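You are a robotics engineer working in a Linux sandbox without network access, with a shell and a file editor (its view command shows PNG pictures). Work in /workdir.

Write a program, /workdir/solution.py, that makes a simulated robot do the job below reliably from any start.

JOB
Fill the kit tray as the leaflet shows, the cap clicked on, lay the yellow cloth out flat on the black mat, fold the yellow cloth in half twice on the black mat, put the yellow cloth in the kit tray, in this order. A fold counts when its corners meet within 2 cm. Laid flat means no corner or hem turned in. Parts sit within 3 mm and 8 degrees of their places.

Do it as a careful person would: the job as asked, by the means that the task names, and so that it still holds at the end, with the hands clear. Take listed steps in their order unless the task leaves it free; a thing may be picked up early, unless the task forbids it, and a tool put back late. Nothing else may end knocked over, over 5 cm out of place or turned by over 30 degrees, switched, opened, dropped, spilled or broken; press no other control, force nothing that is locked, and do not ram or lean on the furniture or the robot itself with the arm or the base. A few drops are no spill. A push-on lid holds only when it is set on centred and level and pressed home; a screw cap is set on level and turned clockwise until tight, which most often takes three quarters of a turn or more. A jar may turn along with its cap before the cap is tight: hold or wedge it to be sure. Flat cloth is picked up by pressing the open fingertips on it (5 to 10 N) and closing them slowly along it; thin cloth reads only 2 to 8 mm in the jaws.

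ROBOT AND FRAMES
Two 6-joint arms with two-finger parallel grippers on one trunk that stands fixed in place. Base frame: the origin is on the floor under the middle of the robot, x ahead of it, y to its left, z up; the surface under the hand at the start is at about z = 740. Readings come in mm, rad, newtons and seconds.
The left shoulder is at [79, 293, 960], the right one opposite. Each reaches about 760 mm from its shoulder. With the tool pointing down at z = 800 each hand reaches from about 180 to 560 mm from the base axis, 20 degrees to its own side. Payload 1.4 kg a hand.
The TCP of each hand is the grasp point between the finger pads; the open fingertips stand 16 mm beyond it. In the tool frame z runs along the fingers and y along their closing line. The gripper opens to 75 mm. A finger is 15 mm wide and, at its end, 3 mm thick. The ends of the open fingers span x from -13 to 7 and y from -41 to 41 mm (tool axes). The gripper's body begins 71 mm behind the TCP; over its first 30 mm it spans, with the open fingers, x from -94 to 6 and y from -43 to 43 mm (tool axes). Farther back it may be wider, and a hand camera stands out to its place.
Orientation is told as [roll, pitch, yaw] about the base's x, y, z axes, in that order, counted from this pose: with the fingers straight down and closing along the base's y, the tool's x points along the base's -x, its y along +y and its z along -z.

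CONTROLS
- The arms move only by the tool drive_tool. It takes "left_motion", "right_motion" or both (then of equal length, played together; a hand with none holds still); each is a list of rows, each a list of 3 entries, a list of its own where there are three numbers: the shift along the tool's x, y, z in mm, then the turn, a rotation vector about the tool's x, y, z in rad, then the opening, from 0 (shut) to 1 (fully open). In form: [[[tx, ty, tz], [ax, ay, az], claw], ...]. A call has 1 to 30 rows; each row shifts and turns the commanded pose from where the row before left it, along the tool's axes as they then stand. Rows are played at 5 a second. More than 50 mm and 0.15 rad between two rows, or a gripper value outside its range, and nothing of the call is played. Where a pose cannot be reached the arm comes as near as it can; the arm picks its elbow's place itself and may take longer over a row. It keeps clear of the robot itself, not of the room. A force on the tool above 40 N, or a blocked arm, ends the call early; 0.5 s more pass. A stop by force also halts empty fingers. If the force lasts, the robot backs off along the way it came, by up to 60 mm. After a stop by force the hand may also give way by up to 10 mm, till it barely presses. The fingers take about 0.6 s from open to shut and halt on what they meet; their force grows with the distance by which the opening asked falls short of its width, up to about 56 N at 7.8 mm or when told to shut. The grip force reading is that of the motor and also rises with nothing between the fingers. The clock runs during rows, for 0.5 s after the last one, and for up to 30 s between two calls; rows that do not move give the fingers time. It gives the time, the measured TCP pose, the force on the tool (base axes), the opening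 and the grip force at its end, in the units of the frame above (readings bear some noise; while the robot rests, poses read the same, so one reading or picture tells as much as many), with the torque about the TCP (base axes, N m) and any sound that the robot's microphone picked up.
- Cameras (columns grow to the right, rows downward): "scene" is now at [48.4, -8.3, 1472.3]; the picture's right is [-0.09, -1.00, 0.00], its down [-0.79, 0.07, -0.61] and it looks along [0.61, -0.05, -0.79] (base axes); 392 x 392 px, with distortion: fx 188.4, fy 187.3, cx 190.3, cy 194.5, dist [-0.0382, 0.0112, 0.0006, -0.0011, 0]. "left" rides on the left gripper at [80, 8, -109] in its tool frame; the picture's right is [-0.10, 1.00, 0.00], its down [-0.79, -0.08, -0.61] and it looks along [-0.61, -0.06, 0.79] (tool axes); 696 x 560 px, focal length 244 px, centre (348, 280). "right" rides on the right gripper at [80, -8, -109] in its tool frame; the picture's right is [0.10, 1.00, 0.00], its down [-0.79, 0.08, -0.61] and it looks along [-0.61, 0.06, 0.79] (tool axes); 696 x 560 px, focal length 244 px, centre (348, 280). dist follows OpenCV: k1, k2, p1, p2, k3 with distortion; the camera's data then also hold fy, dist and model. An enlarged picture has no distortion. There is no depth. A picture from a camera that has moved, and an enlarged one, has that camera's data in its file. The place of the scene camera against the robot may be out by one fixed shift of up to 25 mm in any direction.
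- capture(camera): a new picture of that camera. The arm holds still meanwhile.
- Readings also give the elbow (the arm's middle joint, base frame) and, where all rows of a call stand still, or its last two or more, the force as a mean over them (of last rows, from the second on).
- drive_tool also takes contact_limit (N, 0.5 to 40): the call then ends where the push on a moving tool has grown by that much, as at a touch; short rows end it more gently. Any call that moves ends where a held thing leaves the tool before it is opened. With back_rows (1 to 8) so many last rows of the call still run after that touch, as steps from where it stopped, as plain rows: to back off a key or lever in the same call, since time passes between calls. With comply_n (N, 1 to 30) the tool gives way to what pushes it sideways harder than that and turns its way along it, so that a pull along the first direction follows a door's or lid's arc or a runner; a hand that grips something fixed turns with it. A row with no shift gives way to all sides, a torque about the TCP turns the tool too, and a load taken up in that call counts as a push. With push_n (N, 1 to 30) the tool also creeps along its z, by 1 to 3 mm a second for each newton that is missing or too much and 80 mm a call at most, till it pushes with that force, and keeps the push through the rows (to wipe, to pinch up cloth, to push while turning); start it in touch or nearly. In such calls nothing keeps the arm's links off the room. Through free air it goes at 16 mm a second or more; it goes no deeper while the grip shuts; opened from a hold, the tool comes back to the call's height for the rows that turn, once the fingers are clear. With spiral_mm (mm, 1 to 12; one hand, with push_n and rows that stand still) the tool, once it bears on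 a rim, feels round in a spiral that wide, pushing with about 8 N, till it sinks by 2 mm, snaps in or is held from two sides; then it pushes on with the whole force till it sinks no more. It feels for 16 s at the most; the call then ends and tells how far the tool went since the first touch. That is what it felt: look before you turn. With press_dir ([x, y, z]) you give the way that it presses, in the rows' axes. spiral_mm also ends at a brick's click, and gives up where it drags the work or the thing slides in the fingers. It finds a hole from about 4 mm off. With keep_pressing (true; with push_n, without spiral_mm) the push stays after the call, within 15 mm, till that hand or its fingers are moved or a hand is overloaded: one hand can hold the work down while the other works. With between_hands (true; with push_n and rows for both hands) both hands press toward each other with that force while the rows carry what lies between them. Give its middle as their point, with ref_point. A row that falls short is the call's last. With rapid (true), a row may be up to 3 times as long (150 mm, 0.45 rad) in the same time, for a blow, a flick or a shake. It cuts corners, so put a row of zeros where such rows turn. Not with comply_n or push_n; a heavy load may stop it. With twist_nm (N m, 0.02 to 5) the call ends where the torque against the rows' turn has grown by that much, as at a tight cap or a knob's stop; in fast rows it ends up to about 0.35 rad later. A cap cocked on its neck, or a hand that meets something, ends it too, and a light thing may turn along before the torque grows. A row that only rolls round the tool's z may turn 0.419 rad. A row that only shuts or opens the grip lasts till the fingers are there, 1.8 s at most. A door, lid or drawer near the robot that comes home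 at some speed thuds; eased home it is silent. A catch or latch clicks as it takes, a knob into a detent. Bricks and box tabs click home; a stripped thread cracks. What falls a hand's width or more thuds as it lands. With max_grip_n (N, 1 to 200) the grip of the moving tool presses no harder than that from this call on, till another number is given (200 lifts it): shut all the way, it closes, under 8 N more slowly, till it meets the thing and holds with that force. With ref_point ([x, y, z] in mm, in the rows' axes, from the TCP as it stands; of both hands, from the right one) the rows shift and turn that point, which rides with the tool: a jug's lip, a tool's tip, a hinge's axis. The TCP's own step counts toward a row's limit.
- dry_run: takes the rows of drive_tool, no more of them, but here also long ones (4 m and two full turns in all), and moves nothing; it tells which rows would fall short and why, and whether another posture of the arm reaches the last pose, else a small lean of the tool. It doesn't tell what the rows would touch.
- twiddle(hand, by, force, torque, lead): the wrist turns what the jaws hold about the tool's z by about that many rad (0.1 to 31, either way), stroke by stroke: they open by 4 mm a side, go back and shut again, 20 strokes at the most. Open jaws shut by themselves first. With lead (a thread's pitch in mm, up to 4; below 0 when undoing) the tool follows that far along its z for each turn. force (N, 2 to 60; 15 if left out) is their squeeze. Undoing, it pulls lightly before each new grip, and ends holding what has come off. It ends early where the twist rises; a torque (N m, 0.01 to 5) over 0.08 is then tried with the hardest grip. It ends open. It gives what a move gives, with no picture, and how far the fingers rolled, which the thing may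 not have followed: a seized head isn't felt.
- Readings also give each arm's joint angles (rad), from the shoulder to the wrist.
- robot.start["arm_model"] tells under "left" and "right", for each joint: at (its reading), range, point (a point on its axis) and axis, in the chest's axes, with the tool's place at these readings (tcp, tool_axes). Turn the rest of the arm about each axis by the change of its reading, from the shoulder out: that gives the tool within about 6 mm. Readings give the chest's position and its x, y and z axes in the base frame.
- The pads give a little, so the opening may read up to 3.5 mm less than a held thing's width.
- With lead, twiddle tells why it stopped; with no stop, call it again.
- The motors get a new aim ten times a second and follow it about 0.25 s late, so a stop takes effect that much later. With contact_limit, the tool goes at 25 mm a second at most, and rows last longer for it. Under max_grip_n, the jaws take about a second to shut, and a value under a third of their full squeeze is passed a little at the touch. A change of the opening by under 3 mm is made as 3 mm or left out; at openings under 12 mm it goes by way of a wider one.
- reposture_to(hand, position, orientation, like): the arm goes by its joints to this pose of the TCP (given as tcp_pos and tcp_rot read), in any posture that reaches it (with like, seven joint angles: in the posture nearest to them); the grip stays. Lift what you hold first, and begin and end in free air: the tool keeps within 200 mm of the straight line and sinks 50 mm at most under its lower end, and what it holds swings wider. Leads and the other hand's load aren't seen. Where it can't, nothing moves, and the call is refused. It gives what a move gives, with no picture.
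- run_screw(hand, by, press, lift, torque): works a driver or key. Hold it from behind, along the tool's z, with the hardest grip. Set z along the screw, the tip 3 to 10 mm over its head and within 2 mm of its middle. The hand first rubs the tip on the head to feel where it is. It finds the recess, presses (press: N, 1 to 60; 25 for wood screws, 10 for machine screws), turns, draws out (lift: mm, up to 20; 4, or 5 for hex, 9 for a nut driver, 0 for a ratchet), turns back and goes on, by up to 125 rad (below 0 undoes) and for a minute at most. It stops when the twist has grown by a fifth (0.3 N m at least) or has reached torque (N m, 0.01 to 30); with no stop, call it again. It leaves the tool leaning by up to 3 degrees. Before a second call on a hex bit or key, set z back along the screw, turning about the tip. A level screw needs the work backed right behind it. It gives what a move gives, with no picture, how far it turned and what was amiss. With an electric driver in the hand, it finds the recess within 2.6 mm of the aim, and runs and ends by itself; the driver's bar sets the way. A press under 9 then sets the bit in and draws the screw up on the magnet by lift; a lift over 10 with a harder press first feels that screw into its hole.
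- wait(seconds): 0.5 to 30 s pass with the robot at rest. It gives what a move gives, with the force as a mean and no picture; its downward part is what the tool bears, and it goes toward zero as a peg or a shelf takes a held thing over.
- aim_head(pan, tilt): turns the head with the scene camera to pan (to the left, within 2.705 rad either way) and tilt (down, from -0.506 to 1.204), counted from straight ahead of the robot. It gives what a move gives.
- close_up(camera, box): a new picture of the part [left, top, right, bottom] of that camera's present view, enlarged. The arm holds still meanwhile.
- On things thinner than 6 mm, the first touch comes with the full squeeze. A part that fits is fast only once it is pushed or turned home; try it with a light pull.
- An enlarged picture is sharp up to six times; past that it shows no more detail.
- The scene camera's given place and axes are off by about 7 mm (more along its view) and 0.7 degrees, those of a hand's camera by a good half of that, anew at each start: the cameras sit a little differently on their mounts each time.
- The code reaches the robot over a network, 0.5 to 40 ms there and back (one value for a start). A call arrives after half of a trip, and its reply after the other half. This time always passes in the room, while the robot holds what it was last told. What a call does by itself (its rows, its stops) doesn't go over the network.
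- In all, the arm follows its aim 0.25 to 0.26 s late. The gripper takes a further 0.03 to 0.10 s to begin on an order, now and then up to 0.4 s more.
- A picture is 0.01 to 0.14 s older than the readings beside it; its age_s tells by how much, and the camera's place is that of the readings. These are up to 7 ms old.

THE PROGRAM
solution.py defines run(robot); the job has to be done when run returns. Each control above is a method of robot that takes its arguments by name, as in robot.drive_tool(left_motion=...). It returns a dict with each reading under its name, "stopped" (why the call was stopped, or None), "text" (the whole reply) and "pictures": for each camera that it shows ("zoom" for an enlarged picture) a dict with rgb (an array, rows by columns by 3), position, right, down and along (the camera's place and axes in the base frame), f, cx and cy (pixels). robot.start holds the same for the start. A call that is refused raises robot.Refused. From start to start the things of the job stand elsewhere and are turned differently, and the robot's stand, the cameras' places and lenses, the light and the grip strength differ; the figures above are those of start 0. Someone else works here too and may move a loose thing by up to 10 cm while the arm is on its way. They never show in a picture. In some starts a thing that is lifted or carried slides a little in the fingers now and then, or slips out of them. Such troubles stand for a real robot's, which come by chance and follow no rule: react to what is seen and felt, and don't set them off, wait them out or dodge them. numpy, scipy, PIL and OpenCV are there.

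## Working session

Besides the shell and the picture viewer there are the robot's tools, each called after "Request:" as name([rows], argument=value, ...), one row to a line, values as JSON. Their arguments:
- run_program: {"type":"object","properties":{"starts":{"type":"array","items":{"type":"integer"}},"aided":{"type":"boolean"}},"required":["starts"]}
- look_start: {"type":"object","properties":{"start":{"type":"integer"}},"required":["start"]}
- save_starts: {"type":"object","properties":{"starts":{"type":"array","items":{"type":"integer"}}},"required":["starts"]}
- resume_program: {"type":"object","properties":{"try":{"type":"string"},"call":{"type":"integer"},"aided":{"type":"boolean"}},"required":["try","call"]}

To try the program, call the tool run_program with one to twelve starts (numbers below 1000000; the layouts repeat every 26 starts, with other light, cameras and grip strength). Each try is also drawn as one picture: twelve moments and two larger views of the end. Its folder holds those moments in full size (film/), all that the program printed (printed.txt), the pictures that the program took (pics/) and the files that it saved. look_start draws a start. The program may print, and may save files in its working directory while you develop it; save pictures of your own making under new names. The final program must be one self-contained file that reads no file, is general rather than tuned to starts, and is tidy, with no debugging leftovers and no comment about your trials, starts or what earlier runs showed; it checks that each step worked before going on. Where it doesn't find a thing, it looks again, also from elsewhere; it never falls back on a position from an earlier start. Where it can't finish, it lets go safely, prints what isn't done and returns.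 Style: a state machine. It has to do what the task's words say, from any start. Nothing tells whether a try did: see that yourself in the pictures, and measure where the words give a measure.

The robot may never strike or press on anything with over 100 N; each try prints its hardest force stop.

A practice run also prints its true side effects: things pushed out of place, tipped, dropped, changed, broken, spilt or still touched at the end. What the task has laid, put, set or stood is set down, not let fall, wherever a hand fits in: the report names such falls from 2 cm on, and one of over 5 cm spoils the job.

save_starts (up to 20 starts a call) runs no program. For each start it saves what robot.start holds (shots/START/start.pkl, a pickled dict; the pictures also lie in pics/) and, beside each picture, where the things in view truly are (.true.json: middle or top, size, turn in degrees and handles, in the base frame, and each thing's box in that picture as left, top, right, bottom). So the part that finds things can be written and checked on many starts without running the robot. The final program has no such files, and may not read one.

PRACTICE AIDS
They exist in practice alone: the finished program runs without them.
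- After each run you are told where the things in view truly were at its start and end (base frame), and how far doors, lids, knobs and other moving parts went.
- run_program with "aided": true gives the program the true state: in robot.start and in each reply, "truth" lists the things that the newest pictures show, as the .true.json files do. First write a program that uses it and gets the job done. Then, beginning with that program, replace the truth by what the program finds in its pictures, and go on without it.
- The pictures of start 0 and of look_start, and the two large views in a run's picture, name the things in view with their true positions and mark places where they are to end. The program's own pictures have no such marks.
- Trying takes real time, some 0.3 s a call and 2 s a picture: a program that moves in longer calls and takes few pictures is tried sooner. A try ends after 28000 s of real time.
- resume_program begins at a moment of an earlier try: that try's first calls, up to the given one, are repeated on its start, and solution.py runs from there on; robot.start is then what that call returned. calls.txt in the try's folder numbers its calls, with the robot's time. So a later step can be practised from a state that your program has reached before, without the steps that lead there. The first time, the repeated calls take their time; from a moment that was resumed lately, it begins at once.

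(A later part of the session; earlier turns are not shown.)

Request:
run_program(starts=[175,181,160,172,169,161,180,179,178,171,158,174], aided=true)

```text
start 175: the program ran to its end; ended at 1057 s after 727 calls; force stops 0; side effects: none; picture: runs/175_start175/film.png
truly, at the start (base frame, mm): screen spray middle [473.0, -170.0, 784.0], turned 36.0 degrees; dust brush middle [483.0, -234.0, 776.0], turned -74.0 degrees; swab tube middle [318.0, -202.0, 773.0], turned -100.0 degrees; spray cap middle [494.0, -330.0, 753.0], turned 155.0 degrees; yellow cloth middle [518.0, 171.0, 759.0], its own corners [[553.0, 234.0, 741.0], [548.0, 151.0, 741.0], [476.0, 151.0, 810.0], [473.0, 224.0, 742.0]], 20% lying open; black mat top [344.0, -111.0, 740.0], turned -135.0 degrees; kit tray top [609.0, 10.0, 744.0], turned 59.0 degrees; thumb nut middle [283.0, -361.0, 745.0], turned -135.0 degrees; thumb nut middle [320.0, -397.0, 745.0], turned -135.0 degrees; thumb nut middle [356.0, -434.0, 745.0], turned -135.0 degrees; thumb nut middle [393.0, -471.0, 745.0], turned -135.0 degrees; kit tray middle [593.0, -16.0, 755.0], turned 59.0 degrees; face plate middle [258.0, -499.0, 755.0], turned -135.0 degrees; panel rest middle [258.0, -499.0, 746.0], turned -135.0 degrees; encoder knob middle [375.0, -573.0, 747.0], turned -135.0 degrees; care kit leaflet middle [769.0, -325.0, 873.0], turned -137.0 degrees
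truly, at the end (base frame, mm): screen spray middle [562.0, 1.0, 787.0], turned 35.0 degrees; dust brush middle [613.0, -30.0, 780.0], turned -59.0 degrees; swab tube middle [658.0, -58.0, 777.0], turned -125.0 degrees; spray cap middle [562.0, 1.0, 823.0], turned -173.0 degrees; yellow cloth middle [408.0, -98.0, 745.0], its own corners [[442.0, -258.0, 741.0], [514.0, -130.0, 749.0], [333.0, 13.0, 747.0], [246.0, -106.0, 750.0]], 74% lying open; black mat top [344.0, -111.0, 740.0], turned -135.0 degrees; kit tray top [674.0, 76.0, 744.0], turned 58.0 degrees; face plate middle [258.0, -499.0, 755.0], turned -135.0 degrees; panel rest middle [258.0, -499.0, 746.0], turned -135.0 degrees; terminal case middle [134.0, -622.0, 766.0], turned -135.0 degrees; thumb nut middle [283.0, -361.0, 745.0], turned -135.0 degrees; thumb nut middle [320.0, -397.0, 745.0], turned -135.0 degrees; encoder knob middle [332.0, -615.0, 747.0], turned -135.0 degrees; thumb nut middle [356.0, -434.0, 745.0], turned -135.0 degrees; encoder knob middle [375.0, -573.0, 747.0], turned -135.0 degrees; thumb nut middle [393.0, -471.0, 745.0], turned -135.0 degrees

start 181: the program ran to its end; ended at 876 s after 961 calls; force stops 0; side effects: none; picture: runs/175_start181/film.png
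truly, at the start (base frame, mm): screen spray middle [405.0, -93.0, 784.0], turned -49.0 degrees; dust brush middle [409.0, -242.0, 776.0], turned 34.0 degrees; swab tube middle [396.0, -345.0, 773.0], turned 160.0 degrees; spray cap middle [625.0, -222.0, 753.0], turned -60.0 degrees; yellow cloth middle [490.0, 186.0, 756.0], its own corners [[579.0, 260.0, 742.0], [522.0, 176.0, 741.0], [499.0, 85.0, 741.0], [429.0, 244.0, 710.0]], 32% lying open; black mat top [344.0, -111.0, 740.0], turned -135.0 degrees; kit tray top [620.0, -12.0, 744.0], turned 46.0 degrees; face plate middle [258.0, -499.0, 755.0], turned -135.0 degrees; panel rest middle [258.0, -499.0, 746.0], turned -135.0 degrees; thumb nut middle [320.0, -397.0, 745.0], turned -135.0 degrees; thumb nut middle [356.0, -434.0, 745.0], turned -135.0 degrees; thumb nut middle [283.0, -361.0, 745.0], turned -135.0 degrees; thumb nut middle [393.0, -471.0, 745.0], turned -135.0 degrees; encoder knob middle [375.0, -573.0, 747.0], turned -135.0 degrees; encoder knob middle [332.0, -615.0, 747.0], turned -135.0 degrees; terminal case middle [134.0, -622.0, 766.0], turned -135.0 degrees
truly, at the end (base frame, mm): screen spray middle [599.0, -24.0, 787.0], turned 6.0 degrees; dust brush middle [657.0, -22.0, 780.0], turned 71.0 degrees; swab tube middle [712.0, -21.0, 777.0], turned -128.0 degrees; spray cap middle [599.0, -24.0, 823.0], turned 31.0 degrees; yellow cloth middle [346.0, -11.0, 749.0], its own corners [[314.0, 71.0, 741.0], [385.0, 60.0, 741.0], [350.0, 72.0, 741.0], [362.0, 71.0, 745.0]], 28% lying open; black mat top [344.0, -111.0, 740.0], turned -135.0 degrees; kit tray top [652.0, 100.0, 744.0], turned 91.0 degrees; face plate middle [258.0, -499.0, 755.0], turned -135.0 degrees; panel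 rest middle [258.0, -499.0, 746.0], turned -135.0 degrees; terminal case middle [134.0, -622.0, 766.0], turned -135.0 degrees; thumb nut middle [283.0, -361.0, 745.0], turned -135.0 degrees; thumb nut middle [320.0, -397.0, 745.0], turned -135.0 degrees; thumb nut middle [356.0, -434.0, 745.0], turned -135.0 degrees; encoder knob middle [332.0, -615.0, 747.0], turned -135.0 degrees; encoder knob middle [375.0, -573.0, 747.0], turned -135.0 degrees; thumb nut middle [393.0, -471.0, 745.0], turned -135.0 degrees
Stopped in the step 'place_tray', as no hand can slide the tray. Not done: putting the cloth in the tray.

start 160: the program ran to its end; ended at 628 s after 456 calls; force stops 0; side effects: none; picture: runs/175_start160/film.png
truly, at the start (base frame, mm): screen spray middle [440.0, 189.0, 784.0], turned 10.0 degrees; dust brush middle [627.0, -40.0, 776.0], turned -26.0 degrees; swab tube middle [621.0, 192.0, 773.0], turned 64.0 degrees; spray cap middle [448.0, 21.0, 753.0], turned 166.0 degrees; yellow cloth middle [371.0, 444.0, 761.0], its own corners [[367.0, 542.0, 742.0], [368.0, 466.0, 741.0], [448.0, 373.0, 741.0], [295.0, 443.0, 741.0]], 29% lying open; black mat top [422.0, 115.0, 740.0], turned -90.0 degrees; terminal case middle [635.0, -395.0, 766.0], turned -90.0 degrees; keyboard unit middle [572.0, -547.0, 745.0], turned -88.0 degrees; face plate middle [635.0, -220.0, 755.0], turned -90.0 degrees; thumb nut middle [555.0, -105.0, 745.0], turned -90.0 degrees; panel rest middle [635.0, -220.0, 746.0], turned -90.0 degrees; kit tray middle [545.0, 435.0, 755.0], turned -90.0 degrees; thumb nut middle [607.0, -105.0, 745.0], turned -90.0 degrees
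truly, at the end (base frame, mm): screen spray middle [602.0, 529.0, 787.0], turned 72.0 degrees; dust brush middle [542.0, 527.0, 780.0], turned 27.0 degrees; swab tube middle [487.0, 525.0, 777.0], turned 103.0 degrees; spray cap middle [602.0, 529.0, 823.0], turned -140.0 degrees; yellow cloth middle [540.0, 408.0, 755.0], its own corners [[502.0, 477.0, 745.0], [498.0, 467.0, 745.0], [493.0, 474.0, 748.0], [494.0, 472.0, 745.0]], 25% lying open; black mat top [422.0, 115.0, 740.0], turned -90.0 degrees; kit tray top [550.0, 405.0, 744.0], turned -88.0 degrees

start 172: the program ran to its end; ended at 746 s after 551 calls; force stops 0; side effects: none; picture: runs/175_start172/film.png
truly, at the start (base frame, mm): screen spray middle [545.0, -217.0, 784.0], turned -69.0 degrees; dust brush middle [352.0, -346.0, 776.0], turned -124.0 degrees; swab tube middle [483.0, -255.0, 773.0], turned 131.0 degrees; spray cap middle [406.0, -228.0, 753.0], turned -134.0 degrees; yellow cloth middle [486.0, 100.0, 758.0], its own corners [[581.0, 169.0, 742.0], [512.0, 98.0, 741.0], [483.0, -9.0, 741.0], [422.0, 170.0, 741.0]], 32% lying open; black mat top [309.0, -146.0, 740.0], turned -135.0 degrees; kit tray top [600.0, -29.0, 744.0], turned -135.0 degrees; thumb nut middle [247.0, -396.0, 745.0], turned -135.0 degrees; thumb nut middle [284.0, -433.0, 745.0], turned -135.0 degrees; thumb nut middle [321.0, -470.0, 745.0], turned -135.0 degrees; thumb nut middle [358.0, -506.0, 745.0], turned -135.0 degrees; face plate middle [223.0, -534.0, 755.0], turned -135.0 degrees; panel rest middle [223.0, -534.0, 746.0], turned -135.0 degrees; encoder knob middle [339.0, -608.0, 747.0], turned -135.0 degrees; care kit leaflet middle [754.0, -324.0, 873.0], turned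 -144.0 degrees; kit tray middle [622.0, -7.0, 755.0], turned -135.0 degrees
truly, at the end (base frame, mm): screen spray middle [727.0, 13.0, 787.0], turned -39.0 degrees; dust brush middle [685.0, 55.0, 780.0], turned 179.0 degrees; swab tube middle [646.0, 95.0, 777.0], turned -105.0 degrees; spray cap middle [727.0, 13.0, 823.0], turned -126.0 degrees; yellow cloth middle [600.0, -31.0, 751.0], its own corners [[619.0, -115.0, 745.0], [599.0, -107.0, 747.0], [625.0, -108.0, 745.0], [606.0, -112.0, 745.0]], 26% lying open; black mat top [309.0, -146.0, 740.0], turned -135.0 degrees; kit tray top [601.0, -32.0, 744.0], turned -135.0 degrees; face plate middle [223.0, -534.0, 755.0], turned -135.0 degrees; panel rest middle [223.0, -534.0, 746.0], turned -135.0 degrees; terminal case middle [99.0, -658.0, 766.0], turned -135.0 degrees; thumb nut middle [247.0, -396.0, 745.0], turned -135.0 degrees; thumb nut middle [284.0, -433.0, 745.0], turned -135.0 degrees; thumb nut middle [321.0, -470.0, 745.0], turned -135.0 degrees; encoder knob middle [297.0, -651.0, 747.0], turned -135.0 degrees; thumb nut middle [358.0, -506.0, 745.0], turned -135.0 degrees; encoder knob middle [339.0, -608.0, 747.0], turned -135.0 degrees

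start 169: the program ran to its end; ended at 1149 s after 771 calls; force stops 0; side effects: none; picture: runs/175_start169/film.png
truly, at the start (base frame, mm): screen spray middle [407.0, -13.0, 784.0], turned 120.0 degrees; dust brush middle [551.0, -151.0, 776.0], turned 142.0 degrees; swab tube middle [470.0, -336.0, 773.0], turned 63.0 degrees; spray cap middle [453.0, -243.0, 753.0], turned -48.0 degrees; yellow cloth middle [464.0, 111.0, 759.0], its own corners [[529.0, 198.0, 741.0], [495.0, 108.0, 741.0], [487.0, 7.0, 741.0], [389.0, 159.0, 741.0]], 29% lying open; black mat top [344.0, -111.0, 740.0], turned -135.0 degrees; kit tray top [636.0, 6.0, 744.0], turned -135.0 degrees; face plate middle [258.0, -499.0, 755.0], turned -135.0 degrees; panel rest middle [258.0, -499.0, 746.0], turned -135.0 degrees; thumb nut middle [320.0, -397.0, 745.0], turned -135.0 degrees; thumb nut middle [356.0, -434.0, 745.0], turned -135.0 degrees; thumb nut middle [283.0, -361.0, 745.0], turned -135.0 degrees; thumb nut middle [393.0, -471.0, 745.0], turned -135.0 degrees; encoder knob middle [375.0, -573.0, 747.0], turned -135.0 degrees; encoder knob middle [332.0, -615.0, 747.0], turned -135.0 degrees; terminal case middle [134.0, -622.0, 766.0], turned -135.0 degrees
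truly, at the end (base frame, mm): screen spray middle [763.0, 54.0, 787.0], turned 111.0 degrees; dust brush middle [721.0, 95.0, 780.0], turned 141.0 degrees; swab tube middle [683.0, 134.0, 777.0], turned 76.0 degrees; spray cap middle [763.0, 54.0, 823.0], turned -36.0 degrees; yellow cloth middle [387.0, -99.0, 742.0], its own corners [[567.0, -110.0, 743.0], [378.0, -277.0, 742.0], [211.0, -96.0, 741.0], [392.0, 67.0, 752.0]], 98% lying open; black mat top [344.0, -111.0, 740.0], turned -135.0 degrees; kit tray top [637.0, 7.0, 744.0], turned -135.0 degrees; terminal case middle [134.0, -622.0, 766.0], turned -135.0 degrees; face plate middle [258.0, -499.0, 755.0], turned -135.0 degrees; panel rest middle [258.0, -499.0, 746.0], turned -135.0 degrees; thumb nut middle [283.0, -361.0, 745.0], turned -135.0 degrees; encoder knob middle [332.0, -615.0, 747.0], turned -135.0 degrees; thumb nut middle [320.0, -397.0, 745.0], turned -135.0 degrees; keyboard unit middle [-18.0, -685.0, 745.0], turned -133.0 degrees; thumb nut middle [356.0, -434.0, 745.0], turned -135.0 degrees; encoder knob middle [375.0, -573.0, 747.0], turned -135.0 degrees

start 161: the program ran to its end; ended at 1169 s after 775 calls; force stops 0; side effects: none; picture: runs/175_start161/film.png
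truly, at the start (base frame, mm): screen spray middle [467.0, -119.0, 784.0], turned -111.0 degrees; dust brush middle [565.0, -352.0, 776.0], turned -89.0 degrees; swab tube middle [385.0, -169.0, 773.0], turned -17.0 degrees; spray cap middle [350.0, -273.0, 753.0], turned -135.0 degrees; yellow cloth middle [519.0, 65.0, 756.0], its own corners [[587.0, 171.0, 741.0], [556.0, 87.0, 741.0], [583.0, 16.0, 772.0], [401.0, 45.0, 741.0]], 34% lying open; black mat top [344.0, -182.0, 740.0], turned -135.0 degrees; kit tray top [636.0, -64.0, 744.0], turned -135.0 degrees; thumb nut middle [283.0, -431.0, 745.0], turned -135.0 degrees; thumb nut middle [320.0, -468.0, 745.0], turned -135.0 degrees; thumb nut middle [356.0, -505.0, 745.0], turned -135.0 degrees; thumb nut middle [393.0, -542.0, 745.0], turned -135.0 degrees; face plate middle [258.0, -569.0, 755.0], turned -135.0 degrees; panel rest middle [258.0, -569.0, 746.0], turned -135.0 degrees; kit tray middle [658.0, -43.0, 755.0], turned -135.0 degrees
truly, at the end (base frame, mm): screen spray middle [764.0, -24.0, 787.0], turned -118.0 degrees; dust brush middle [723.0, 18.0, 780.0], turned -74.0 degrees; swab tube middle [685.0, 57.0, 777.0], turned -69.0 degrees; spray cap middle [764.0, -24.0, 823.0], turned -148.0 degrees; yellow cloth middle [321.0, -157.0, 743.0], its own corners [[327.0, 18.0, 741.0], [480.0, -158.0, 752.0], [321.0, -335.0, 741.0], [142.0, -157.0, 742.0]], 98% lying open; black mat top [344.0, -182.0, 740.0], turned -135.0 degrees; kit tray top [638.0, -69.0, 744.0], turned -136.0 degrees; face plate middle [258.0, -569.0, 755.0], turned -135.0 degrees; panel rest middle [258.0, -569.0, 746.0], turned -135.0 degrees; thumb nut middle [283.0, -431.0, 745.0], turned -135.0 degrees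; thumb nut middle [320.0, -468.0, 745.0], turned -135.0 degrees; terminal case middle [134.0, -693.0, 766.0], turned -135.0 degrees; thumb nut middle [356.0, -505.0, 745.0], turned -135.0 degrees; thumb nut middle [393.0, -542.0, 745.0], turned -135.0 degrees; encoder knob middle [332.0, -686.0, 747.0], turned -135.0 degrees; encoder knob middle [375.0, -644.0, 747.0], turned -135.0 degrees

start 180: the program ran to its end; ended at 1090 s after 551 calls; force stops 0; side effects: none; picture: runs/175_start180/film.png
truly, at the start (base frame, mm): screen spray middle [571.0, -262.0, 784.0], turned -19.0 degrees; dust brush middle [436.0, -269.0, 776.0], turned -32.0 degrees; swab tube middle [456.0, -412.0, 773.0], turned -166.0 degrees; spray cap middle [506.0, -132.0, 753.0], turned -127.0 degrees; yellow cloth middle [504.0, 69.0, 757.0], its own corners [[583.0, 151.0, 741.0], [522.0, 90.0, 741.0], [537.0, -35.0, 765.0], [412.0, 116.0, 741.0]], 35% lying open; black mat top [380.0, -146.0, 740.0], turned -135.0 degrees; kit tray top [671.0, -29.0, 744.0], turned -135.0 degrees; face plate middle [293.0, -534.0, 755.0], turned -135.0 degrees; panel rest middle [293.0, -534.0, 746.0], turned -135.0 degrees; thumb nut middle [318.0, -396.0, 745.0], turned -135.0 degrees; thumb nut middle [355.0, -433.0, 745.0], turned -135.0 degrees; thumb nut middle [392.0, -470.0, 745.0], turned -135.0 degrees; terminal case middle [170.0, -658.0, 766.0], turned -135.0 degrees; thumb nut middle [428.0, -506.0, 745.0], turned -135.0 degrees; encoder knob middle [368.0, -651.0, 747.0], turned -135.0 degrees; encoder knob middle [410.0, -608.0, 747.0], turned -135.0 degrees
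truly, at the end (base frame, mm): screen spray middle [517.0, -168.0, 760.0], turned 107.0 degrees; dust brush middle [371.0, -349.0, 776.0], turned -45.0 degrees; swab tube middle [456.0, -412.0, 773.0], turned -166.0 degrees; spray cap middle [301.0, -141.0, 753.0], turned -113.0 degrees; yellow cloth middle [557.0, 130.0, 754.0], its own corners [[622.0, 188.0, 741.0], [570.0, 159.0, 741.0], [609.0, 32.0, 741.0], [433.0, 134.0, 741.0]], 37% lying open; black mat top [380.0, -146.0, 740.0], turned -135.0 degrees; kit tray top [503.0, -198.0, 744.0], turned -135.0 degrees; face plate middle [293.0, -534.0, 755.0], turned -135.0 degrees; terminal case middle [170.0, -658.0, 766.0], turned -135.0 degrees; panel rest middle [293.0, -534.0, 746.0], turned -135.0 degrees; thumb nut middle [318.0, -396.0, 745.0], turned -135.0 degrees; thumb nut middle [355.0, -433.0, 745.0], turned -135.0 degrees; thumb nut middle [392.0, -470.0, 745.0], turned -135.0 degrees; keyboard unit middle [18.0, -721.0, 745.0], turned -133.0 degrees; encoder knob middle [368.0, -651.0, 747.0], turned -135.0 degrees; thumb nut middle [428.0, -506.0, 745.0], turned -135.0 degrees

start 179: the program ran to its end; ended at 681 s after 540 calls; force stops 0; side effects: none; picture: runs/175_start179/film.png
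truly, at the start (base frame, mm): screen spray middle [567.0, -277.0, 784.0], turned 59.0 degrees; dust brush middle [495.0, -146.0, 776.0], turned 145.0 degrees; swab tube middle [615.0, -99.0, 773.0], turned -67.0 degrees; spray cap middle [529.0, -403.0, 753.0], turned -86.0 degrees; yellow cloth middle [413.0, 120.0, 757.0], its own corners [[423.0, 237.0, 741.0], [435.0, 137.0, 741.0], [498.0, 65.0, 758.0], [335.0, 93.0, 741.0]], 32% lying open; black mat top [472.0, -185.0, 740.0], turned -90.0 degrees; kit tray top [595.0, 104.0, 744.0], turned -90.0 degrees; kit tray middle [595.0, 135.0, 755.0], turned -90.0 degrees; thumb nut middle [605.0, -405.0, 745.0], turned -90.0 degrees
truly, at the end (base frame, mm): screen spray middle [647.0, 227.0, 787.0], turned 171.0 degrees; dust brush middle [587.0, 226.0, 780.0], turned -157.0 degrees; swab tube middle [532.0, 225.0, 777.0], turned 34.0 degrees; spray cap middle [647.0, 227.0, 823.0], turned -56.0 degrees; yellow cloth middle [600.0, 103.0, 752.0], its own corners [[640.0, 36.0, 745.0], [656.0, 47.0, 745.0], [664.0, 45.0, 751.0], [656.0, 41.0, 757.0]], 26% lying open; black mat top [472.0, -185.0, 740.0], turned -90.0 degrees; kit tray top [592.0, 104.0, 744.0], turned -89.0 degrees

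start 178: the program ran to its end; ended at 671 s after 484 calls; force stops 0; side effects: none; picture: runs/175_start178/film.png
truly, at the start (base frame, mm): screen spray middle [590.0, -242.0, 784.0], turned -37.0 degrees; dust brush middle [560.0, -101.0, 776.0], turned -133.0 degrees; swab tube middle [423.0, -211.0, 773.0], turned 34.0 degrees; spray cap middle [349.0, -139.0, 753.0], turned 133.0 degrees; yellow cloth middle [325.0, 54.0, 757.0], its own corners [[301.0, 165.0, 741.0], [338.0, 75.0, 741.0], [399.0, 18.0, 761.0], [236.0, 42.0, 741.0]], 29% lying open; black mat top [372.0, -185.0, 740.0], turned -90.0 degrees; kit tray top [495.0, 104.0, 744.0], turned -90.0 degrees; kit tray middle [495.0, 135.0, 755.0], turned -90.0 degrees; thumb nut middle [505.0, -405.0, 745.0], turned -90.0 degrees; thumb nut middle [557.0, -405.0, 745.0], turned -90.0 degrees; face plate middle [585.0, -520.0, 755.0], turned -90.0 degrees; panel rest middle [585.0, -520.0, 746.0], turned -90.0 degrees; thumb nut middle [609.0, -405.0, 745.0], turned -90.0 degrees
truly, at the end (base frame, mm): screen spray middle [544.0, 230.0, 787.0], turned 85.0 degrees; dust brush middle [486.0, 228.0, 780.0], turned -81.0 degrees; swab tube middle [430.0, 227.0, 777.0], turned 112.0 degrees; spray cap middle [544.0, 230.0, 823.0], turned -177.0 degrees; yellow cloth middle [495.0, 109.0, 755.0], its own corners [[569.0, 61.0, 745.0], [562.0, 59.0, 747.0], [547.0, 49.0, 745.0], [544.0, 48.0, 747.0]], 25% lying open; black mat top [372.0, -185.0, 740.0], turned -90.0 degrees; kit tray top [491.0, 106.0, 744.0], turned -89.0 degrees; thumb nut middle [505.0, -405.0, 745.0], turned -90.0 degrees

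start 171: the program ran to its end; ended at 724 s after 528 calls; force stops 0; side effects: none; picture: runs/175_start171/film.png
truly, at the start (base frame, mm): screen spray middle [360.0, -13.0, 784.0], turned 74.0 degrees; dust brush middle [390.0, -101.0, 776.0], turned 4.0 degrees; swab tube middle [649.0, -10.0, 773.0], turned 170.0 degrees; spray cap middle [474.0, -149.0, 753.0], turned -111.0 degrees; yellow cloth middle [292.0, 273.0, 759.0], its own corners [[285.0, 370.0, 744.0], [304.0, 293.0, 741.0], [376.0, 214.0, 741.0], [193.0, 265.0, 740.0]], 31% lying open; black mat top [372.0, -85.0, 740.0], turned -90.0 degrees; kit tray top [495.0, 204.0, 744.0], turned -90.0 degrees; kit tray middle [495.0, 235.0, 755.0], turned -90.0 degrees; thumb nut middle [505.0, -305.0, 745.0], turned -90.0 degrees; thumb nut middle [557.0, -305.0, 745.0], turned -90.0 degrees; thumb nut middle [609.0, -305.0, 745.0], turned -90.0 degrees
truly, at the end (base frame, mm): screen spray middle [551.0, 326.0, 787.0], turned -180.0 degrees; dust brush middle [492.0, 326.0, 780.0], turned 70.0 degrees; swab tube middle [437.0, 325.0, 777.0], turned -124.0 degrees; spray cap middle [551.0, 326.0, 823.0], turned -64.0 degrees; yellow cloth middle [497.0, 198.0, 749.0], its own corners [[565.0, 147.0, 747.0], [564.0, 145.0, 749.0], [563.0, 142.0, 750.0], [558.0, 145.0, 746.0]], 26% lying open; black mat top [372.0, -85.0, 740.0], turned -90.0 degrees; kit tray top [495.0, 204.0, 744.0], turned -90.0 degrees

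start 158: the program ran to its end; ended at 766 s after 549 calls; force stops 0; side effects: none; picture: runs/175_start158/film.png
truly, at the start (base frame, mm): screen spray middle [503.0, -20.0, 784.0], turned 58.0 degrees; dust brush middle [385.0, 134.0, 776.0], turned -64.0 degrees; swab tube middle [582.0, 75.0, 773.0], turned 151.0 degrees; spray cap middle [642.0, 245.0, 753.0], turned -123.0 degrees; yellow cloth middle [288.0, 305.0, 757.0], its own corners [[306.0, 419.0, 742.0], [317.0, 324.0, 741.0], [365.0, 231.0, 741.0], [192.0, 308.0, 740.0]], 32% lying open; black mat top [372.0, 65.0, 740.0], turned -90.0 degrees; kit tray top [495.0, 354.0, 744.0], turned -90.0 degrees; thumb nut middle [505.0, -155.0, 745.0], turned -90.0 degrees; face plate middle [585.0, -270.0, 755.0], turned -90.0 degrees; panel rest middle [585.0, -270.0, 746.0], turned -90.0 degrees; terminal case middle [585.0, -445.0, 766.0], turned -90.0 degrees; thumb nut middle [557.0, -155.0, 745.0], turned -90.0 degrees; kit tray middle [495.0, 385.0, 755.0], turned -90.0 degrees; keyboard unit middle [522.0, -597.0, 745.0], turned -88.0 degrees; thumb nut middle [609.0, -155.0, 745.0], turned -90.0 degrees; display unit middle [612.0, -597.0, 744.0], turned -92.0 degrees
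truly, at the end (base frame, mm): screen spray middle [549.0, 478.0, 787.0], turned 159.0 degrees; dust brush middle [490.0, 476.0, 780.0], turned -27.0 degrees; swab tube middle [435.0, 474.0, 777.0], turned -162.0 degrees; spray cap middle [549.0, 478.0, 823.0], turned -96.0 degrees; yellow cloth middle [483.0, 354.0, 750.0], its own corners [[454.0, 434.0, 745.0], [449.0, 426.0, 754.0], [457.0, 433.0, 750.0], [451.0, 434.0, 745.0]], 26% lying open; black mat top [372.0, 65.0, 740.0], turned -90.0 degrees; kit tray top [496.0, 354.0, 744.0], turned -89.0 degrees; kit tray middle [495.0, 385.0, 755.0], turned -89.0 degrees

start 174: the program ran to its end; ended at 388 s after 342 calls; force stops 0; side effects: none; picture: runs/175_start174/film.png
truly, at the start (base frame, mm): screen spray middle [479.0, -299.0, 784.0], turned 132.0 degrees; dust brush middle [386.0, -147.0, 776.0], turned 99.0 degrees; swab tube middle [579.0, -287.0, 773.0], turned 180.0 degrees; spray cap middle [525.0, -182.0, 753.0], turned -20.0 degrees; yellow cloth middle [452.0, 117.0, 758.0], its own corners [[540.0, 176.0, 741.0], [476.0, 121.0, 741.0], [435.0, 14.0, 741.0], [390.0, 172.0, 741.0]], 28% lying open; black mat top [344.0, -111.0, 740.0], turned -135.0 degrees; kit tray top [636.0, 6.0, 744.0], turned -135.0 degrees; face plate middle [258.0, -499.0, 755.0], turned -135.0 degrees; panel rest middle [258.0, -499.0, 746.0], turned -135.0 degrees; thumb nut middle [320.0, -397.0, 745.0], turned -135.0 degrees; thumb nut middle [356.0, -434.0, 745.0], turned -135.0 degrees; thumb nut middle [283.0, -361.0, 745.0], turned -135.0 degrees; thumb nut middle [393.0, -471.0, 745.0], turned -135.0 degrees; encoder knob middle [375.0, -573.0, 747.0], turned -135.0 degrees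; encoder knob middle [332.0, -615.0, 747.0], turned -135.0 degrees; terminal case middle [134.0, -622.0, 766.0], turned -135.0 degrees
truly, at the end (base frame, mm): screen spray middle [593.0, -108.0, 787.0], turned 164.0 degrees; dust brush middle [334.0, -315.0, 776.0], turned 13.0 degrees; swab tube middle [579.0, -287.0, 773.0], turned 180.0 degrees; spray cap middle [569.0, -249.0, 753.0], turned -22.0 degrees; yellow cloth middle [452.0, 117.0, 758.0], its own corners [[540.0, 176.0, 741.0], [476.0, 121.0, 741.0], [435.0, 14.0, 741.0], [390.0, 172.0, 741.0]], 28% lying open; black mat top [344.0, -111.0, 740.0], turned -135.0 degrees; kit tray top [468.0, -156.0, 744.0], turned -134.0 degrees; face plate middle [258.0, -499.0, 755.0], turned -135.0 degrees; terminal case middle [134.0, -622.0, 766.0], turned -135.0 degrees; panel rest middle [258.0, -499.0, 746.0], turned -135.0 degrees; thumb nut middle [283.0, -361.0, 745.0], turned -135.0 degrees; thumb nut middle [320.0, -397.0, 745.0], turned -135.0 degrees; encoder knob middle [332.0, -615.0, 747.0], turned -135.0 degrees; thumb nut middle [356.0, -434.0, 745.0], turned -135.0 degrees; encoder knob middle [375.0, -573.0, 747.0], turned -135.0 degrees; keyboard unit middle [-18.0, -685.0, 745.0], turned -133.0 degrees
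Stopped in the step 'fill', as the cap was not picked up. Not done: putting the cap in its place, putting the brush in its place, putting the tube in its place, laying the cloth out flat, folding it twice, putting the cloth in the tray.
```

```bash
cd /workdir && cp -r src src_v175 && for n in 172 179 178 160 171 158; do echo == $n; grep -n "halve\|laid\|pinned\|slip\|down\| out \|far \|hang\|flaps\|shove\|over\|truth\|^#\|bed\|TROUBLE" runs/175_start$n/log.txt | sed -n '/halve/,$p' | grep -v "STATE\|MARK\|flaps\|hang" | cut -d: -f2- | cut -c1-190; done
```

```text
== 172
   halve [135.  98.] [0.83 0.56] right turn -0.2
    laid near [3, -3, 1] [-6, 4, 3] far [-2, 2, 2] [6, -7, 1] tip [17, -108, 17] max 262
    swivel near [5, -4, 1] [-4, 2, 3] far [-2, 2, 2] [6, -7, 1] tip [36, -105, 6] max 261
    pinned near [6, -4, 1] [-4, 1, 3] far [-2, 3, 2] [7, -7, 1] tip [36, -105, 6] max 261
   slip gap 3.0 right cost 0.24 [0.7 1.1] [0.8 0.9] floor -0.6
    slip near [8, 0, 7] [-2, 3, 17] far [-2, 3, 2] [7, -7, 1] tip [25, -26, 7] max 260
   far [ 6.  -3.5]
    down near [-5, -4, 11] [8, -27, 11] far [0, 2, 2] [8, -8, 1] tip [-22, -32, 12] max 31
    out near [-4, -2, 6] [15, -12, 1] far [0, 3, 2] [8, -8, 1] tip [4, -40, 55] max 23
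  truth [[-127, 142, 1], [-105, 148, 6], [-118, 145, 1], [-108, 153, 2]] top 22.0 open 0.26 pairs [7, 9, 13, 14, 22, 23]
#6 call 495 area 16136 sides [118. 125. 128. 127.] diag [178. 174.] nicks [3.4 0.2 0.4 0.8] bulge 2.8
   shove None (np.float64(0.85), array([-60.,  84.]), -1.25, ['left'])
  truth [[-23, 165, 1], [-9, 146, 5], [-18, 159, 1], [-6, 152, 3]] top 23.0 open 0.27 pairs [7, 8, 13, 16, 21, 24]
#7 call 509 area 16019 sides [119. 122. 129. 128.] diag [184. 167.] nicks [4.6 1.  0.5 1.4] bulge 2.3
   slip gap 5.5 right cost 0.26 [0.7 1.1] [0.8 0.9] floor 0.7
    slip near [10, -2, 17] [5, -13, 19] far [-104, -1, 9] [-112, -22, 30] tip [35, -23, 8] max 31
   over [[125, 279, 187], [107, 277, 203], [124, 285, 179], [117, 278, 191]] top 217.0 open 0.14 pairs [9, 10, 15, 16, 24, 30]
   down [[184, 235, 29], [167, 232, 44], [182, 240, 21], [175, 232, 33]] top 59.0 open 0.23 pairs [10, 10, 14, 16, 23, 29]
  truth [[197, 241, 5], [177, 233, 7], [197, 250, 5], [186, 234, 5]] top 27.0 open 0.26 pairs [9, 9, 13, 19, 22, 26]
#8 call 551 area 16099 sides [133. 127. 131. 116.] diag [164. 192.] nicks [0.2 8.1 1.1 3.9] bulge 5.6
   bed [[54.0, 61.0], [-79.0, 59.0], [-52.0, -65.0], [78.0, -52.0]] [73. 67.]
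== 179
   halve [  62. -105.] [ 1.   -0.01] right turn 0.0
    laid near [-14, -6, 3] [-13, -8, 1] far [-12, 7, 3] [-7, 12, 1] tip [17, -106, 16] max 257
    swivel near [-12, -12, 3] [-11, -15, 1] far [-12, 7, 3] [-6, 12, 1] tip [39, -102, 8] max 256
    pinned near [-13, -11, 2] [-12, -15, 1] far [-12, 8, 3] [-6, 12, 1] tip [38, -102, 8] max 257
   slip gap 2.2 right cost 0.21 [0.7 1.1] [0.7 0.9] floor -3.2
    slip near [-9, -7, 19] [-6, -7, 16] far [-12, 8, 3] [-6, 12, 1] tip [24, -24, 5] max 254
   far [-4.   4.8]
    down near [-6, -5, 22] [-5, 0, 20] far [-12, 8, 3] [-8, 12, 1] tip [-33, -23, 12] max 27
    out near [-2, 8, 4] [-8, 13, 4] far [-12, 8, 3] [-8, 12, 1] tip [-8, -31, 55] max 10
  truth [[76, 137, 1], [72, 133, 3], [72, 143, 4], [77, 137, 4]] top 19.0 open 0.27 pairs [3, 6, 6, 8, 8, 10]
#4 call 478 area 17157 sides [130. 124. 134. 127.] diag [180. 184.] nicks [3.6 0.6 0.2 0.5] bulge 3.3
   shove None (np.float64(0.8), array([20., 63.]), -0.75, ['right'])
  truth [[107, 66, 1], [102, 65, 3], [107, 71, 4], [107, 63, 4]] top 19.0 open 0.27 pairs [4, 5, 5, 6, 8, 8]
#5 call 496 area 17058 sides [130. 124. 132. 127.] diag [182. 180.] nicks [4.  1.8 0.1 1.7] bulge 2.4
   slip gap 4.8 right cost 0.29 [0.7 1.1] [0.7 0.9] floor -0.5
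    slip near [5, -10, 18] [5, -13, 15] far [-122, -13, 17] [-127, -16, 25] tip [29, -21, 10] max 11
   over [[109, 273, 167], [109, 276, 167], [113, 273, 168], [108, 272, 177]] top 201.0 open 0.13 pairs [3, 4, 5, 10, 10, 11]
   down [[168, 227, 27], [168, 230, 28], [172, 227, 29], [167, 225, 37]] top 62.0 open 0.23 pairs [3, 4, 5, 10, 10, 10]
  truth [[168, 221, 5], [184, 232, 5], [192, 230, 11], [184, 226, 17]] top 25.0 open 0.26 pairs [10, 11, 13, 19, 21, 26]
#6 call 540 area 16249 sides [129. 127. 121. 123.] diag [176. 177.] nicks [1.3 1.3 1.6 0.2] bulge 6.2
   bed [[79.0, 59.0], [-49.0, 72.0], [-56.0, -54.0], [64.0, -64.0]] [79. 70.]
== 178
   halve [ 102. -125.] [ 1. -0.] right turn 0.0
    laid near [-6, 0, 5] [-5, -3, 3] far [-3, 9, 4] [0, 8, 1] tip [17, -108, 18] max 256
    swivel near [-6, 0, 5] [-4, -3, 3] far [-3, 9, 4] [0, 8, 1] tip [37, -106, 6] max 256
    pinned near [-7, -1, 4] [-6, -3, 2] far [-3, 9, 4] [0, 8, 1] tip [37, -106, 6] max 257
   slip gap 2.4 right cost 0.18 [0.7 1.1] [0.8 0.9] floor -1.6
    slip near [-4, 2, 17] [-2, 0, 14] far [-3, 9, 4] [0, 8, 1] tip [26, -28, 7] max 255
   far [-0.5  1. ]
    down near [0, 0, 17] [-2, 4, 16] far [-9, 7, 6] [-7, 7, 1] tip [-31, -28, 10] max 19
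    out near [12, -4, 1] [4, 3, 3] far [-9, 8, 4] [-7, 7, 1] tip [-5, -36, 52] max 24
  truth [[100, 137, 1], [107, 129, 3], [111, 118, 1], [112, 116, 4]] top 20.0 open 0.27 pairs [4, 11, 12, 14, 22, 24]
#5 call 418 area 16979 sides [127. 121. 132. 132.] diag [185. 176.] nicks [8.1 0.9 3.  0.8] bulge 3.6
   shove None (np.float64(0.63), array([40., 63.]), -0.75, ['right'])
  truth [[125, 86, 1], [124, 75, 3], [120, 67, 1], [119, 65, 4]] top 18.0 open 0.28 pairs [4, 9, 11, 11, 20, 22]
#6 call 437 area 16861 sides [128. 122. 131. 128.] diag [180. 180.] nicks [6.5 0.4 1.  0.6] bulge 3.2
   slip gap 4.2 right cost 0.21 [0.7 1.1] [0.8 0.9] floor 0.1
    slip near [11, -4, 18] [7, -10, 20] far [-118, -6, 16] [-116, 9, 10] tip [36, -23, 8] max 20
   over [[128, 289, 178], [120, 289, 187], [114, 288, 187], [113, 287, 192]] top 221.0 open 0.13 pairs [5, 6, 9, 12, 17, 21]
   down [[190, 242, 18], [183, 243, 28], [176, 242, 28], [175, 241, 32]] top 64.0 open 0.21 pairs [4, 7, 9, 12, 17, 21]
  truth [[197, 246, 5], [190, 244, 7], [175, 234, 5], [172, 233, 7]] top 32.0 open 0.25 pairs [4, 8, 18, 21, 25, 28]
#7 call 484 area 15046 sides [115. 125. 117. 127.] diag [167. 175.] nicks [13.5  0.3  0.6  3.7] bulge 8.0
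   bed [[64.0, 69.0], [-51.0, 68.0], [-46.0, -57.0], [72.0, -58.0]] [76. 70.]
== 160
   halve [ 57. 149.] [1.   0.05] left turn 0.0
    laid near [-4, 0, 3] [6, 8, 2] far [-5, 2, 12] [12, -10, 7] tip [18, -105, 17] max 266
    swivel near [-2, -2, 3] [7, 6, 3] far [-3, 2, 11] [13, -10, 6] tip [38, -104, 6] max 265
    pinned near [-2, -2, 3] [8, 6, 3] far [-4, 3, 11] [13, -8, 5] tip [38, -104, 6] max 265
   slip gap 2.5 left cost 0.21 [0.7 1.1] [0.7 0.9] floor 0.1
    slip near [-1, 0, 5] [10, 6, 7] far [-4, 3, 11] [12, -7, 5] tip [25, -26, 8] max 263
   far [10.8 -0.3]
    down near [5, 6, 16] [-1, 0, 7] far [-5, 4, 1] [8, -6, 2] tip [-19, -29, 13] max 18
    out near [3, 10, 5] [6, 4, 4] far [-4, 5, 3] [9, -5, 3] tip [-3, -46, 51] max 17
  truth [[65, -110, 3], [74, -96, 3], [79, -103, 5], [73, -107, 4]] top 28.0 open 0.27 pairs [7, 9, 9, 11, 16, 17]
#5 call 398 area 17609 sides [131. 124. 133. 134.] diag [184. 184.] nicks [0.2 0.6 1.  5.6] bulge 4.4
   shove None (np.float64(0.77), array([  0., -42.]), 0.5, ['left'])
  truth [[78, -76, 2], [81, -60, 2], [87, -62, 4], [84, -70, 3]] top 24.0 open 0.28 pairs [7, 9, 9, 10, 16, 17]
#6 call 412 area 17675 sides [130. 125. 133. 134.] diag [186. 184.] nicks [0.3 1.3 1.8 6.6] bulge 3.9
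   slip gap 4.2 left cost 0.31 [0.7 1.1] [0.8 0.9] floor 1.3
    slip near [7, -5, 19] [2, -10, 27] far [-122, -4, 16] [-119, 2, 13] tip [34, -22, 9] max 20
   over [[121, 294, 183], [120, 287, 188], [112, 294, 201], [115, 296, 189]] top 228.0 open 0.15 pairs [9, 9, 10, 13, 17, 20]
   down [[82, 357, 22], [80, 351, 27], [72, 358, 39], [76, 360, 28]] top 64.0 open 0.22 pairs [8, 9, 10, 12, 16, 20]
  truth [[80, 362, 5], [76, 352, 5], [71, 359, 8], [72, 357, 5]] top 41.0 open 0.25 pairs [4, 6, 9, 9, 10, 11]
#7 call 456 area 14199 sides [120. 107. 130.  92.] diag [161. 158.] nicks [0.6 1.4 6.8 3.1] bulge 28.0
   bed [[70.0, 10.0], [-39.0, 60.0], [-84.0, -37.0], [39.0, -77.0]] [78. 74.]
== 171
   halve [ 126. -110.] [0.98 0.2 ] right turn 0.2
    laid near [2, 3, 2] [-6, -1, 1] far [-2, 3, 4] [2, 7, 6] tip [18, -109, 17] max 257
    swivel near [3, 3, 2] [-6, -1, 1] far [-2, 3, 4] [2, 7, 6] tip [38, -106, 6] max 257
    pinned near [3, 3, 2] [-6, -1, 1] far [-3, 3, 5] [1, 6, 7] tip [38, -105, 6] max 257
   slip gap 2.8 right cost 0.19 [0.7 1.1] [0.8 0.9] floor -1.6
    slip near [3, 6, 8] [-2, 7, 7] far [-3, 3, 5] [1, 6, 7] tip [22, -26, 7] max 253
   far [0.5 1.2]
    down near [-8, 4, 10] [-1, 11, 14] far [-4, 3, 4] [0, 6, 7] tip [-29, -28, 12] max 13
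    out near [-1, 6, 5] [-3, 13, 6] far [-4, 4, 2] [1, 6, 4] tip [-3, -36, 54] max 10
  truth [[83, 137, 4], [83, 135, 5], [91, 135, 6], [82, 132, 2]] top 18.0 open 0.27 pairs [2, 4, 5, 8, 8, 10]
#6 call 470 area 17336 sides [137. 124. 130. 126.] diag [182. 184.] nicks [2.7 0.4 0.6 0.1] bulge 2.1
   shove None (np.float64(0.67), array([40., 63.]), -0.75, ['right'])
  truth [[122, 87, 4], [121, 84, 5], [127, 78, 5], [117, 84, 2]] top 16.0 open 0.28 pairs [3, 5, 6, 8, 10, 12]
#7 call 486 area 17475 sides [138. 127. 129. 126.] diag [181. 187.] nicks [0.7 2.2 0.4 0.7] bulge 1.5
   slip gap 4.0 right cost 0.24 [0.7 1.1] [0.8 0.9] floor 0.1
    slip near [0, -4, 27] [8, 0, 18] far [-126, 4, 12] [-123, 0, 10] tip [36, -23, 11] max 23
   over [[130, 282, 177], [127, 279, 183], [125, 274, 194], [125, 286, 175]] top 222.0 open 0.18 pairs [7, 7, 11, 12, 19, 22]
   down [[186, 234, 18], [185, 231, 25], [182, 225, 36], [182, 238, 17]] top 63.0 open 0.23 pairs [6, 8, 11, 13, 21, 23]
  truth [[193, 232, 7], [192, 230, 9], [191, 227, 10], [186, 230, 6]] top 28.0 open 0.26 pairs [3, 3, 6, 7, 7, 7]
#8 call 528 area 15553 sides [126. 120. 118. 125.] diag [171. 175.] nicks [0.7 0.9 1.6 0.5] bulge 4.1
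   bed [[60.0, 64.0], [-65.0, 54.0], [-51.0, -66.0], [67.0, -61.0]] [69. 69.]
== 158
   halve [ 61. 147.] [1.   0.01] left turn 0.0
    laid near [2, 1, 1] [-1, 5, 6] far [1, 3, 1] [4, -2, 1] tip [18, -108, 18] max 255
    swivel near [1, -1, 1] [-1, 4, 6] far [1, 3, 1] [4, -2, 1] tip [44, -108, 7] max 255
    pinned near [1, 0, 1] [-1, 4, 6] far [1, 3, 1] [3, -2, 1] tip [44, -108, 7] max 254
   slip gap 2.5 left cost 0.79 [1. 1.] [0.6 0.9] floor 0.2
    slip near [3, 1, 4] [1, 4, 13] far [1, 3, 1] [3, -2, 1] tip [24, -24, 8] max 252
   far [ 2.  -3.7]
    down near [-9, -1, 15] [-5, -6, 10] far [4, -2, 2] [5, -6, 1] tip [-29, -33, 13] max 20
    out near [-9, 0, 15] [2, -12, 9] far [2, 0, 1] [4, -4, 1] tip [0, -40, 53] max 19
  truth [[61, -107, 1], [64, -94, 15], [53, -105, 9], [65, -105, 1]] top 25.0 open 0.27 pairs [4, 11, 14, 17, 18, 19]
#7 call 453 area 16643 sides [131. 125. 126. 122.] diag [183. 174.] nicks [0.2 0.1 0.1 0.3] bulge 1.3
   shove None (np.float64(0.77), array([  0., -42.]), 0.5, ['left'])
  truth [[80, -74, 1], [77, -60, 14], [73, -76, 9], [83, -71, 1]] top 26.0 open 0.27 pairs [4, 11, 14, 17, 18, 19]
#8 call 469 area 16707 sides [131. 125. 126. 124.] diag [183. 174.] nicks [1.3 0.1 0.2 0.1] bulge 3.0
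   slip gap 3.5 left cost 0.4 [0.7 1.1] [0.8 0.9] floor 1.5
    slip near [18, 0, 15] [14, 12, 3] far [-107, 9, 1] [-102, 9, 5] tip [33, -22, 11] max 18
  truth [[71, -85, 1], [71, -72, 13], [66, -91, 8], [76, -87, 2]] top 25.0 open 0.27 pairs [5, 10, 12, 18, 19, 20]
#9 call 505 area 16372 sides [125. 125. 127. 122.] diag [175. 179.] nicks [0.5 0.5 0.2 0.5] bulge 2.0
   slip gap 4.8 left cost 0.43 [0.6 1.1] [0.7 0.9] floor 1.7
    slip near [0, -3, 11] [5, -1, 6] far [-114, -1, 11] [-121, -14, 23] tip [34, -22, 9] max 21
   over [[119, 292, 182], [119, 288, 198], [127, 294, 181], [115, 294, 187]] top 233.0 open 0.15 pairs [7, 8, 13, 13, 16, 20]
   down [[81, 359, 17], [80, 354, 34], [88, 360, 18], [76, 360, 22]] top 68.0 open 0.21 pairs [7, 7, 13, 14, 18, 19]
  truth [[82, 369, 5], [77, 361, 14], [85, 368, 10], [79, 369, 5]] top 27.0 open 0.26 pairs [3, 6, 8, 11, 12, 13]
#10 call 549 area 15050 sides [112. 120. 116. 126.] diag [169. 167.] nicks [0.7 4.3 8.  2.9] bulge 23.4
   bed [[71.0, 28.0], [-33.0, 72.0], [-85.0, -36.0], [19.0, -87.0]] [79. 85.]
```

```bash
cd /workdir && for n in 180 174; do echo == $n; grep -v "STATE\|stands\|in hand\|lined" runs/175_start$n/log.txt | cut -c1-130 | awk '!s[$0]++' | head -75; done
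```

```text
== 180
fetch [   0. -240.]
spray set_down right tilt 0.3 [382. -50. 740.]
   sight spray [-0.3 -0.7  0.1]
   gap 30.8 miss [1.4 2.1 2. ]
cap set_down right tilt 0.3 [ 310. -120.  740.]
   sight cap [ 0.2 -0.   0.2]
   gap 24.1 miss [3.1 3.4 2.2]
brush set_down right tilt 0.3 [ 377. -333.  740.]
   sight brush [0.1 0.8 0.1]
   gap 19.7 miss [2.9 1.  0.6]
   tray seen [-4.7  0.4] 0.6
   wall 2.7 [-0.4  1.2 -2.8]
spray insert right tilt 0.6 [ 636. -135.  744.]
   sight spray [1.7 3.7 0.2]
   gap 29.7 miss [4.5 3.2 2. ]
   hole [-0.6 -2.5] 1.8 0.49
TROUBLE the right hand cannot reach [ 646. -132.  835.]
   peeked spray None
   clear [501.86 -69.03] True
TROUBLE the spray is not in view
   clear [516.68 -49.35] True
== 174
fetch [  -0. -240.]
spray set_down right tilt 0.4 [ 408. -383.  740.]
   sight spray [ 2.1 -1.2 -0.1]
   gap 30.8 miss [-0.2 -0.3 -1.1]
cap set_down right tilt 0.4 [332. -30. 740.]
   sight cap [ 0.8 -0.6  0. ]
   gap 0.0 miss [ 2.4  1.  -0.1]
TROUBLE the cap was not picked up
brush set_down right tilt 0.3 [ 337. -313.  740.]
   sight brush [-2.1  2.7  0.2]
   gap 19.8 miss [0.5 0.3 0.5]
   tray seen [ 5.1 -6.2] 0.46
   wall 2.7 [ 1.8 -2.2 -0.1]
spray insert right tilt 0.5 [589. -99. 744.]
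   sight spray [ 2.3 -1.8 -0.2]
   gap 30.8 miss [-2.   0.2 -1.6]
   hole [-0.2 -2.4] 3.8 0.63
   hole [ 0.3 -3.8] 3.5 0.63
   dipped 9.0 [-1.2  0.2 -4.2] [-10.8  -3.    0.4]
   in 1.9 [-0.2  0.3  1.1] 0
cap insert right tilt 0.5 [588. -99. 810.]
   sight cap None
relay 0.8977387334762843 0.8625906202198416
cap insert right tilt 0.6 [588. -99. 810.]
relay 1.0313776826336878 0.9035620607191766
cap set_down right tilt 0.3 [ 407. -312.  740.]
relay 0.8574192164038248 0.9033658821310055
relay 0.9092910944077108 0.8724316790551653
```

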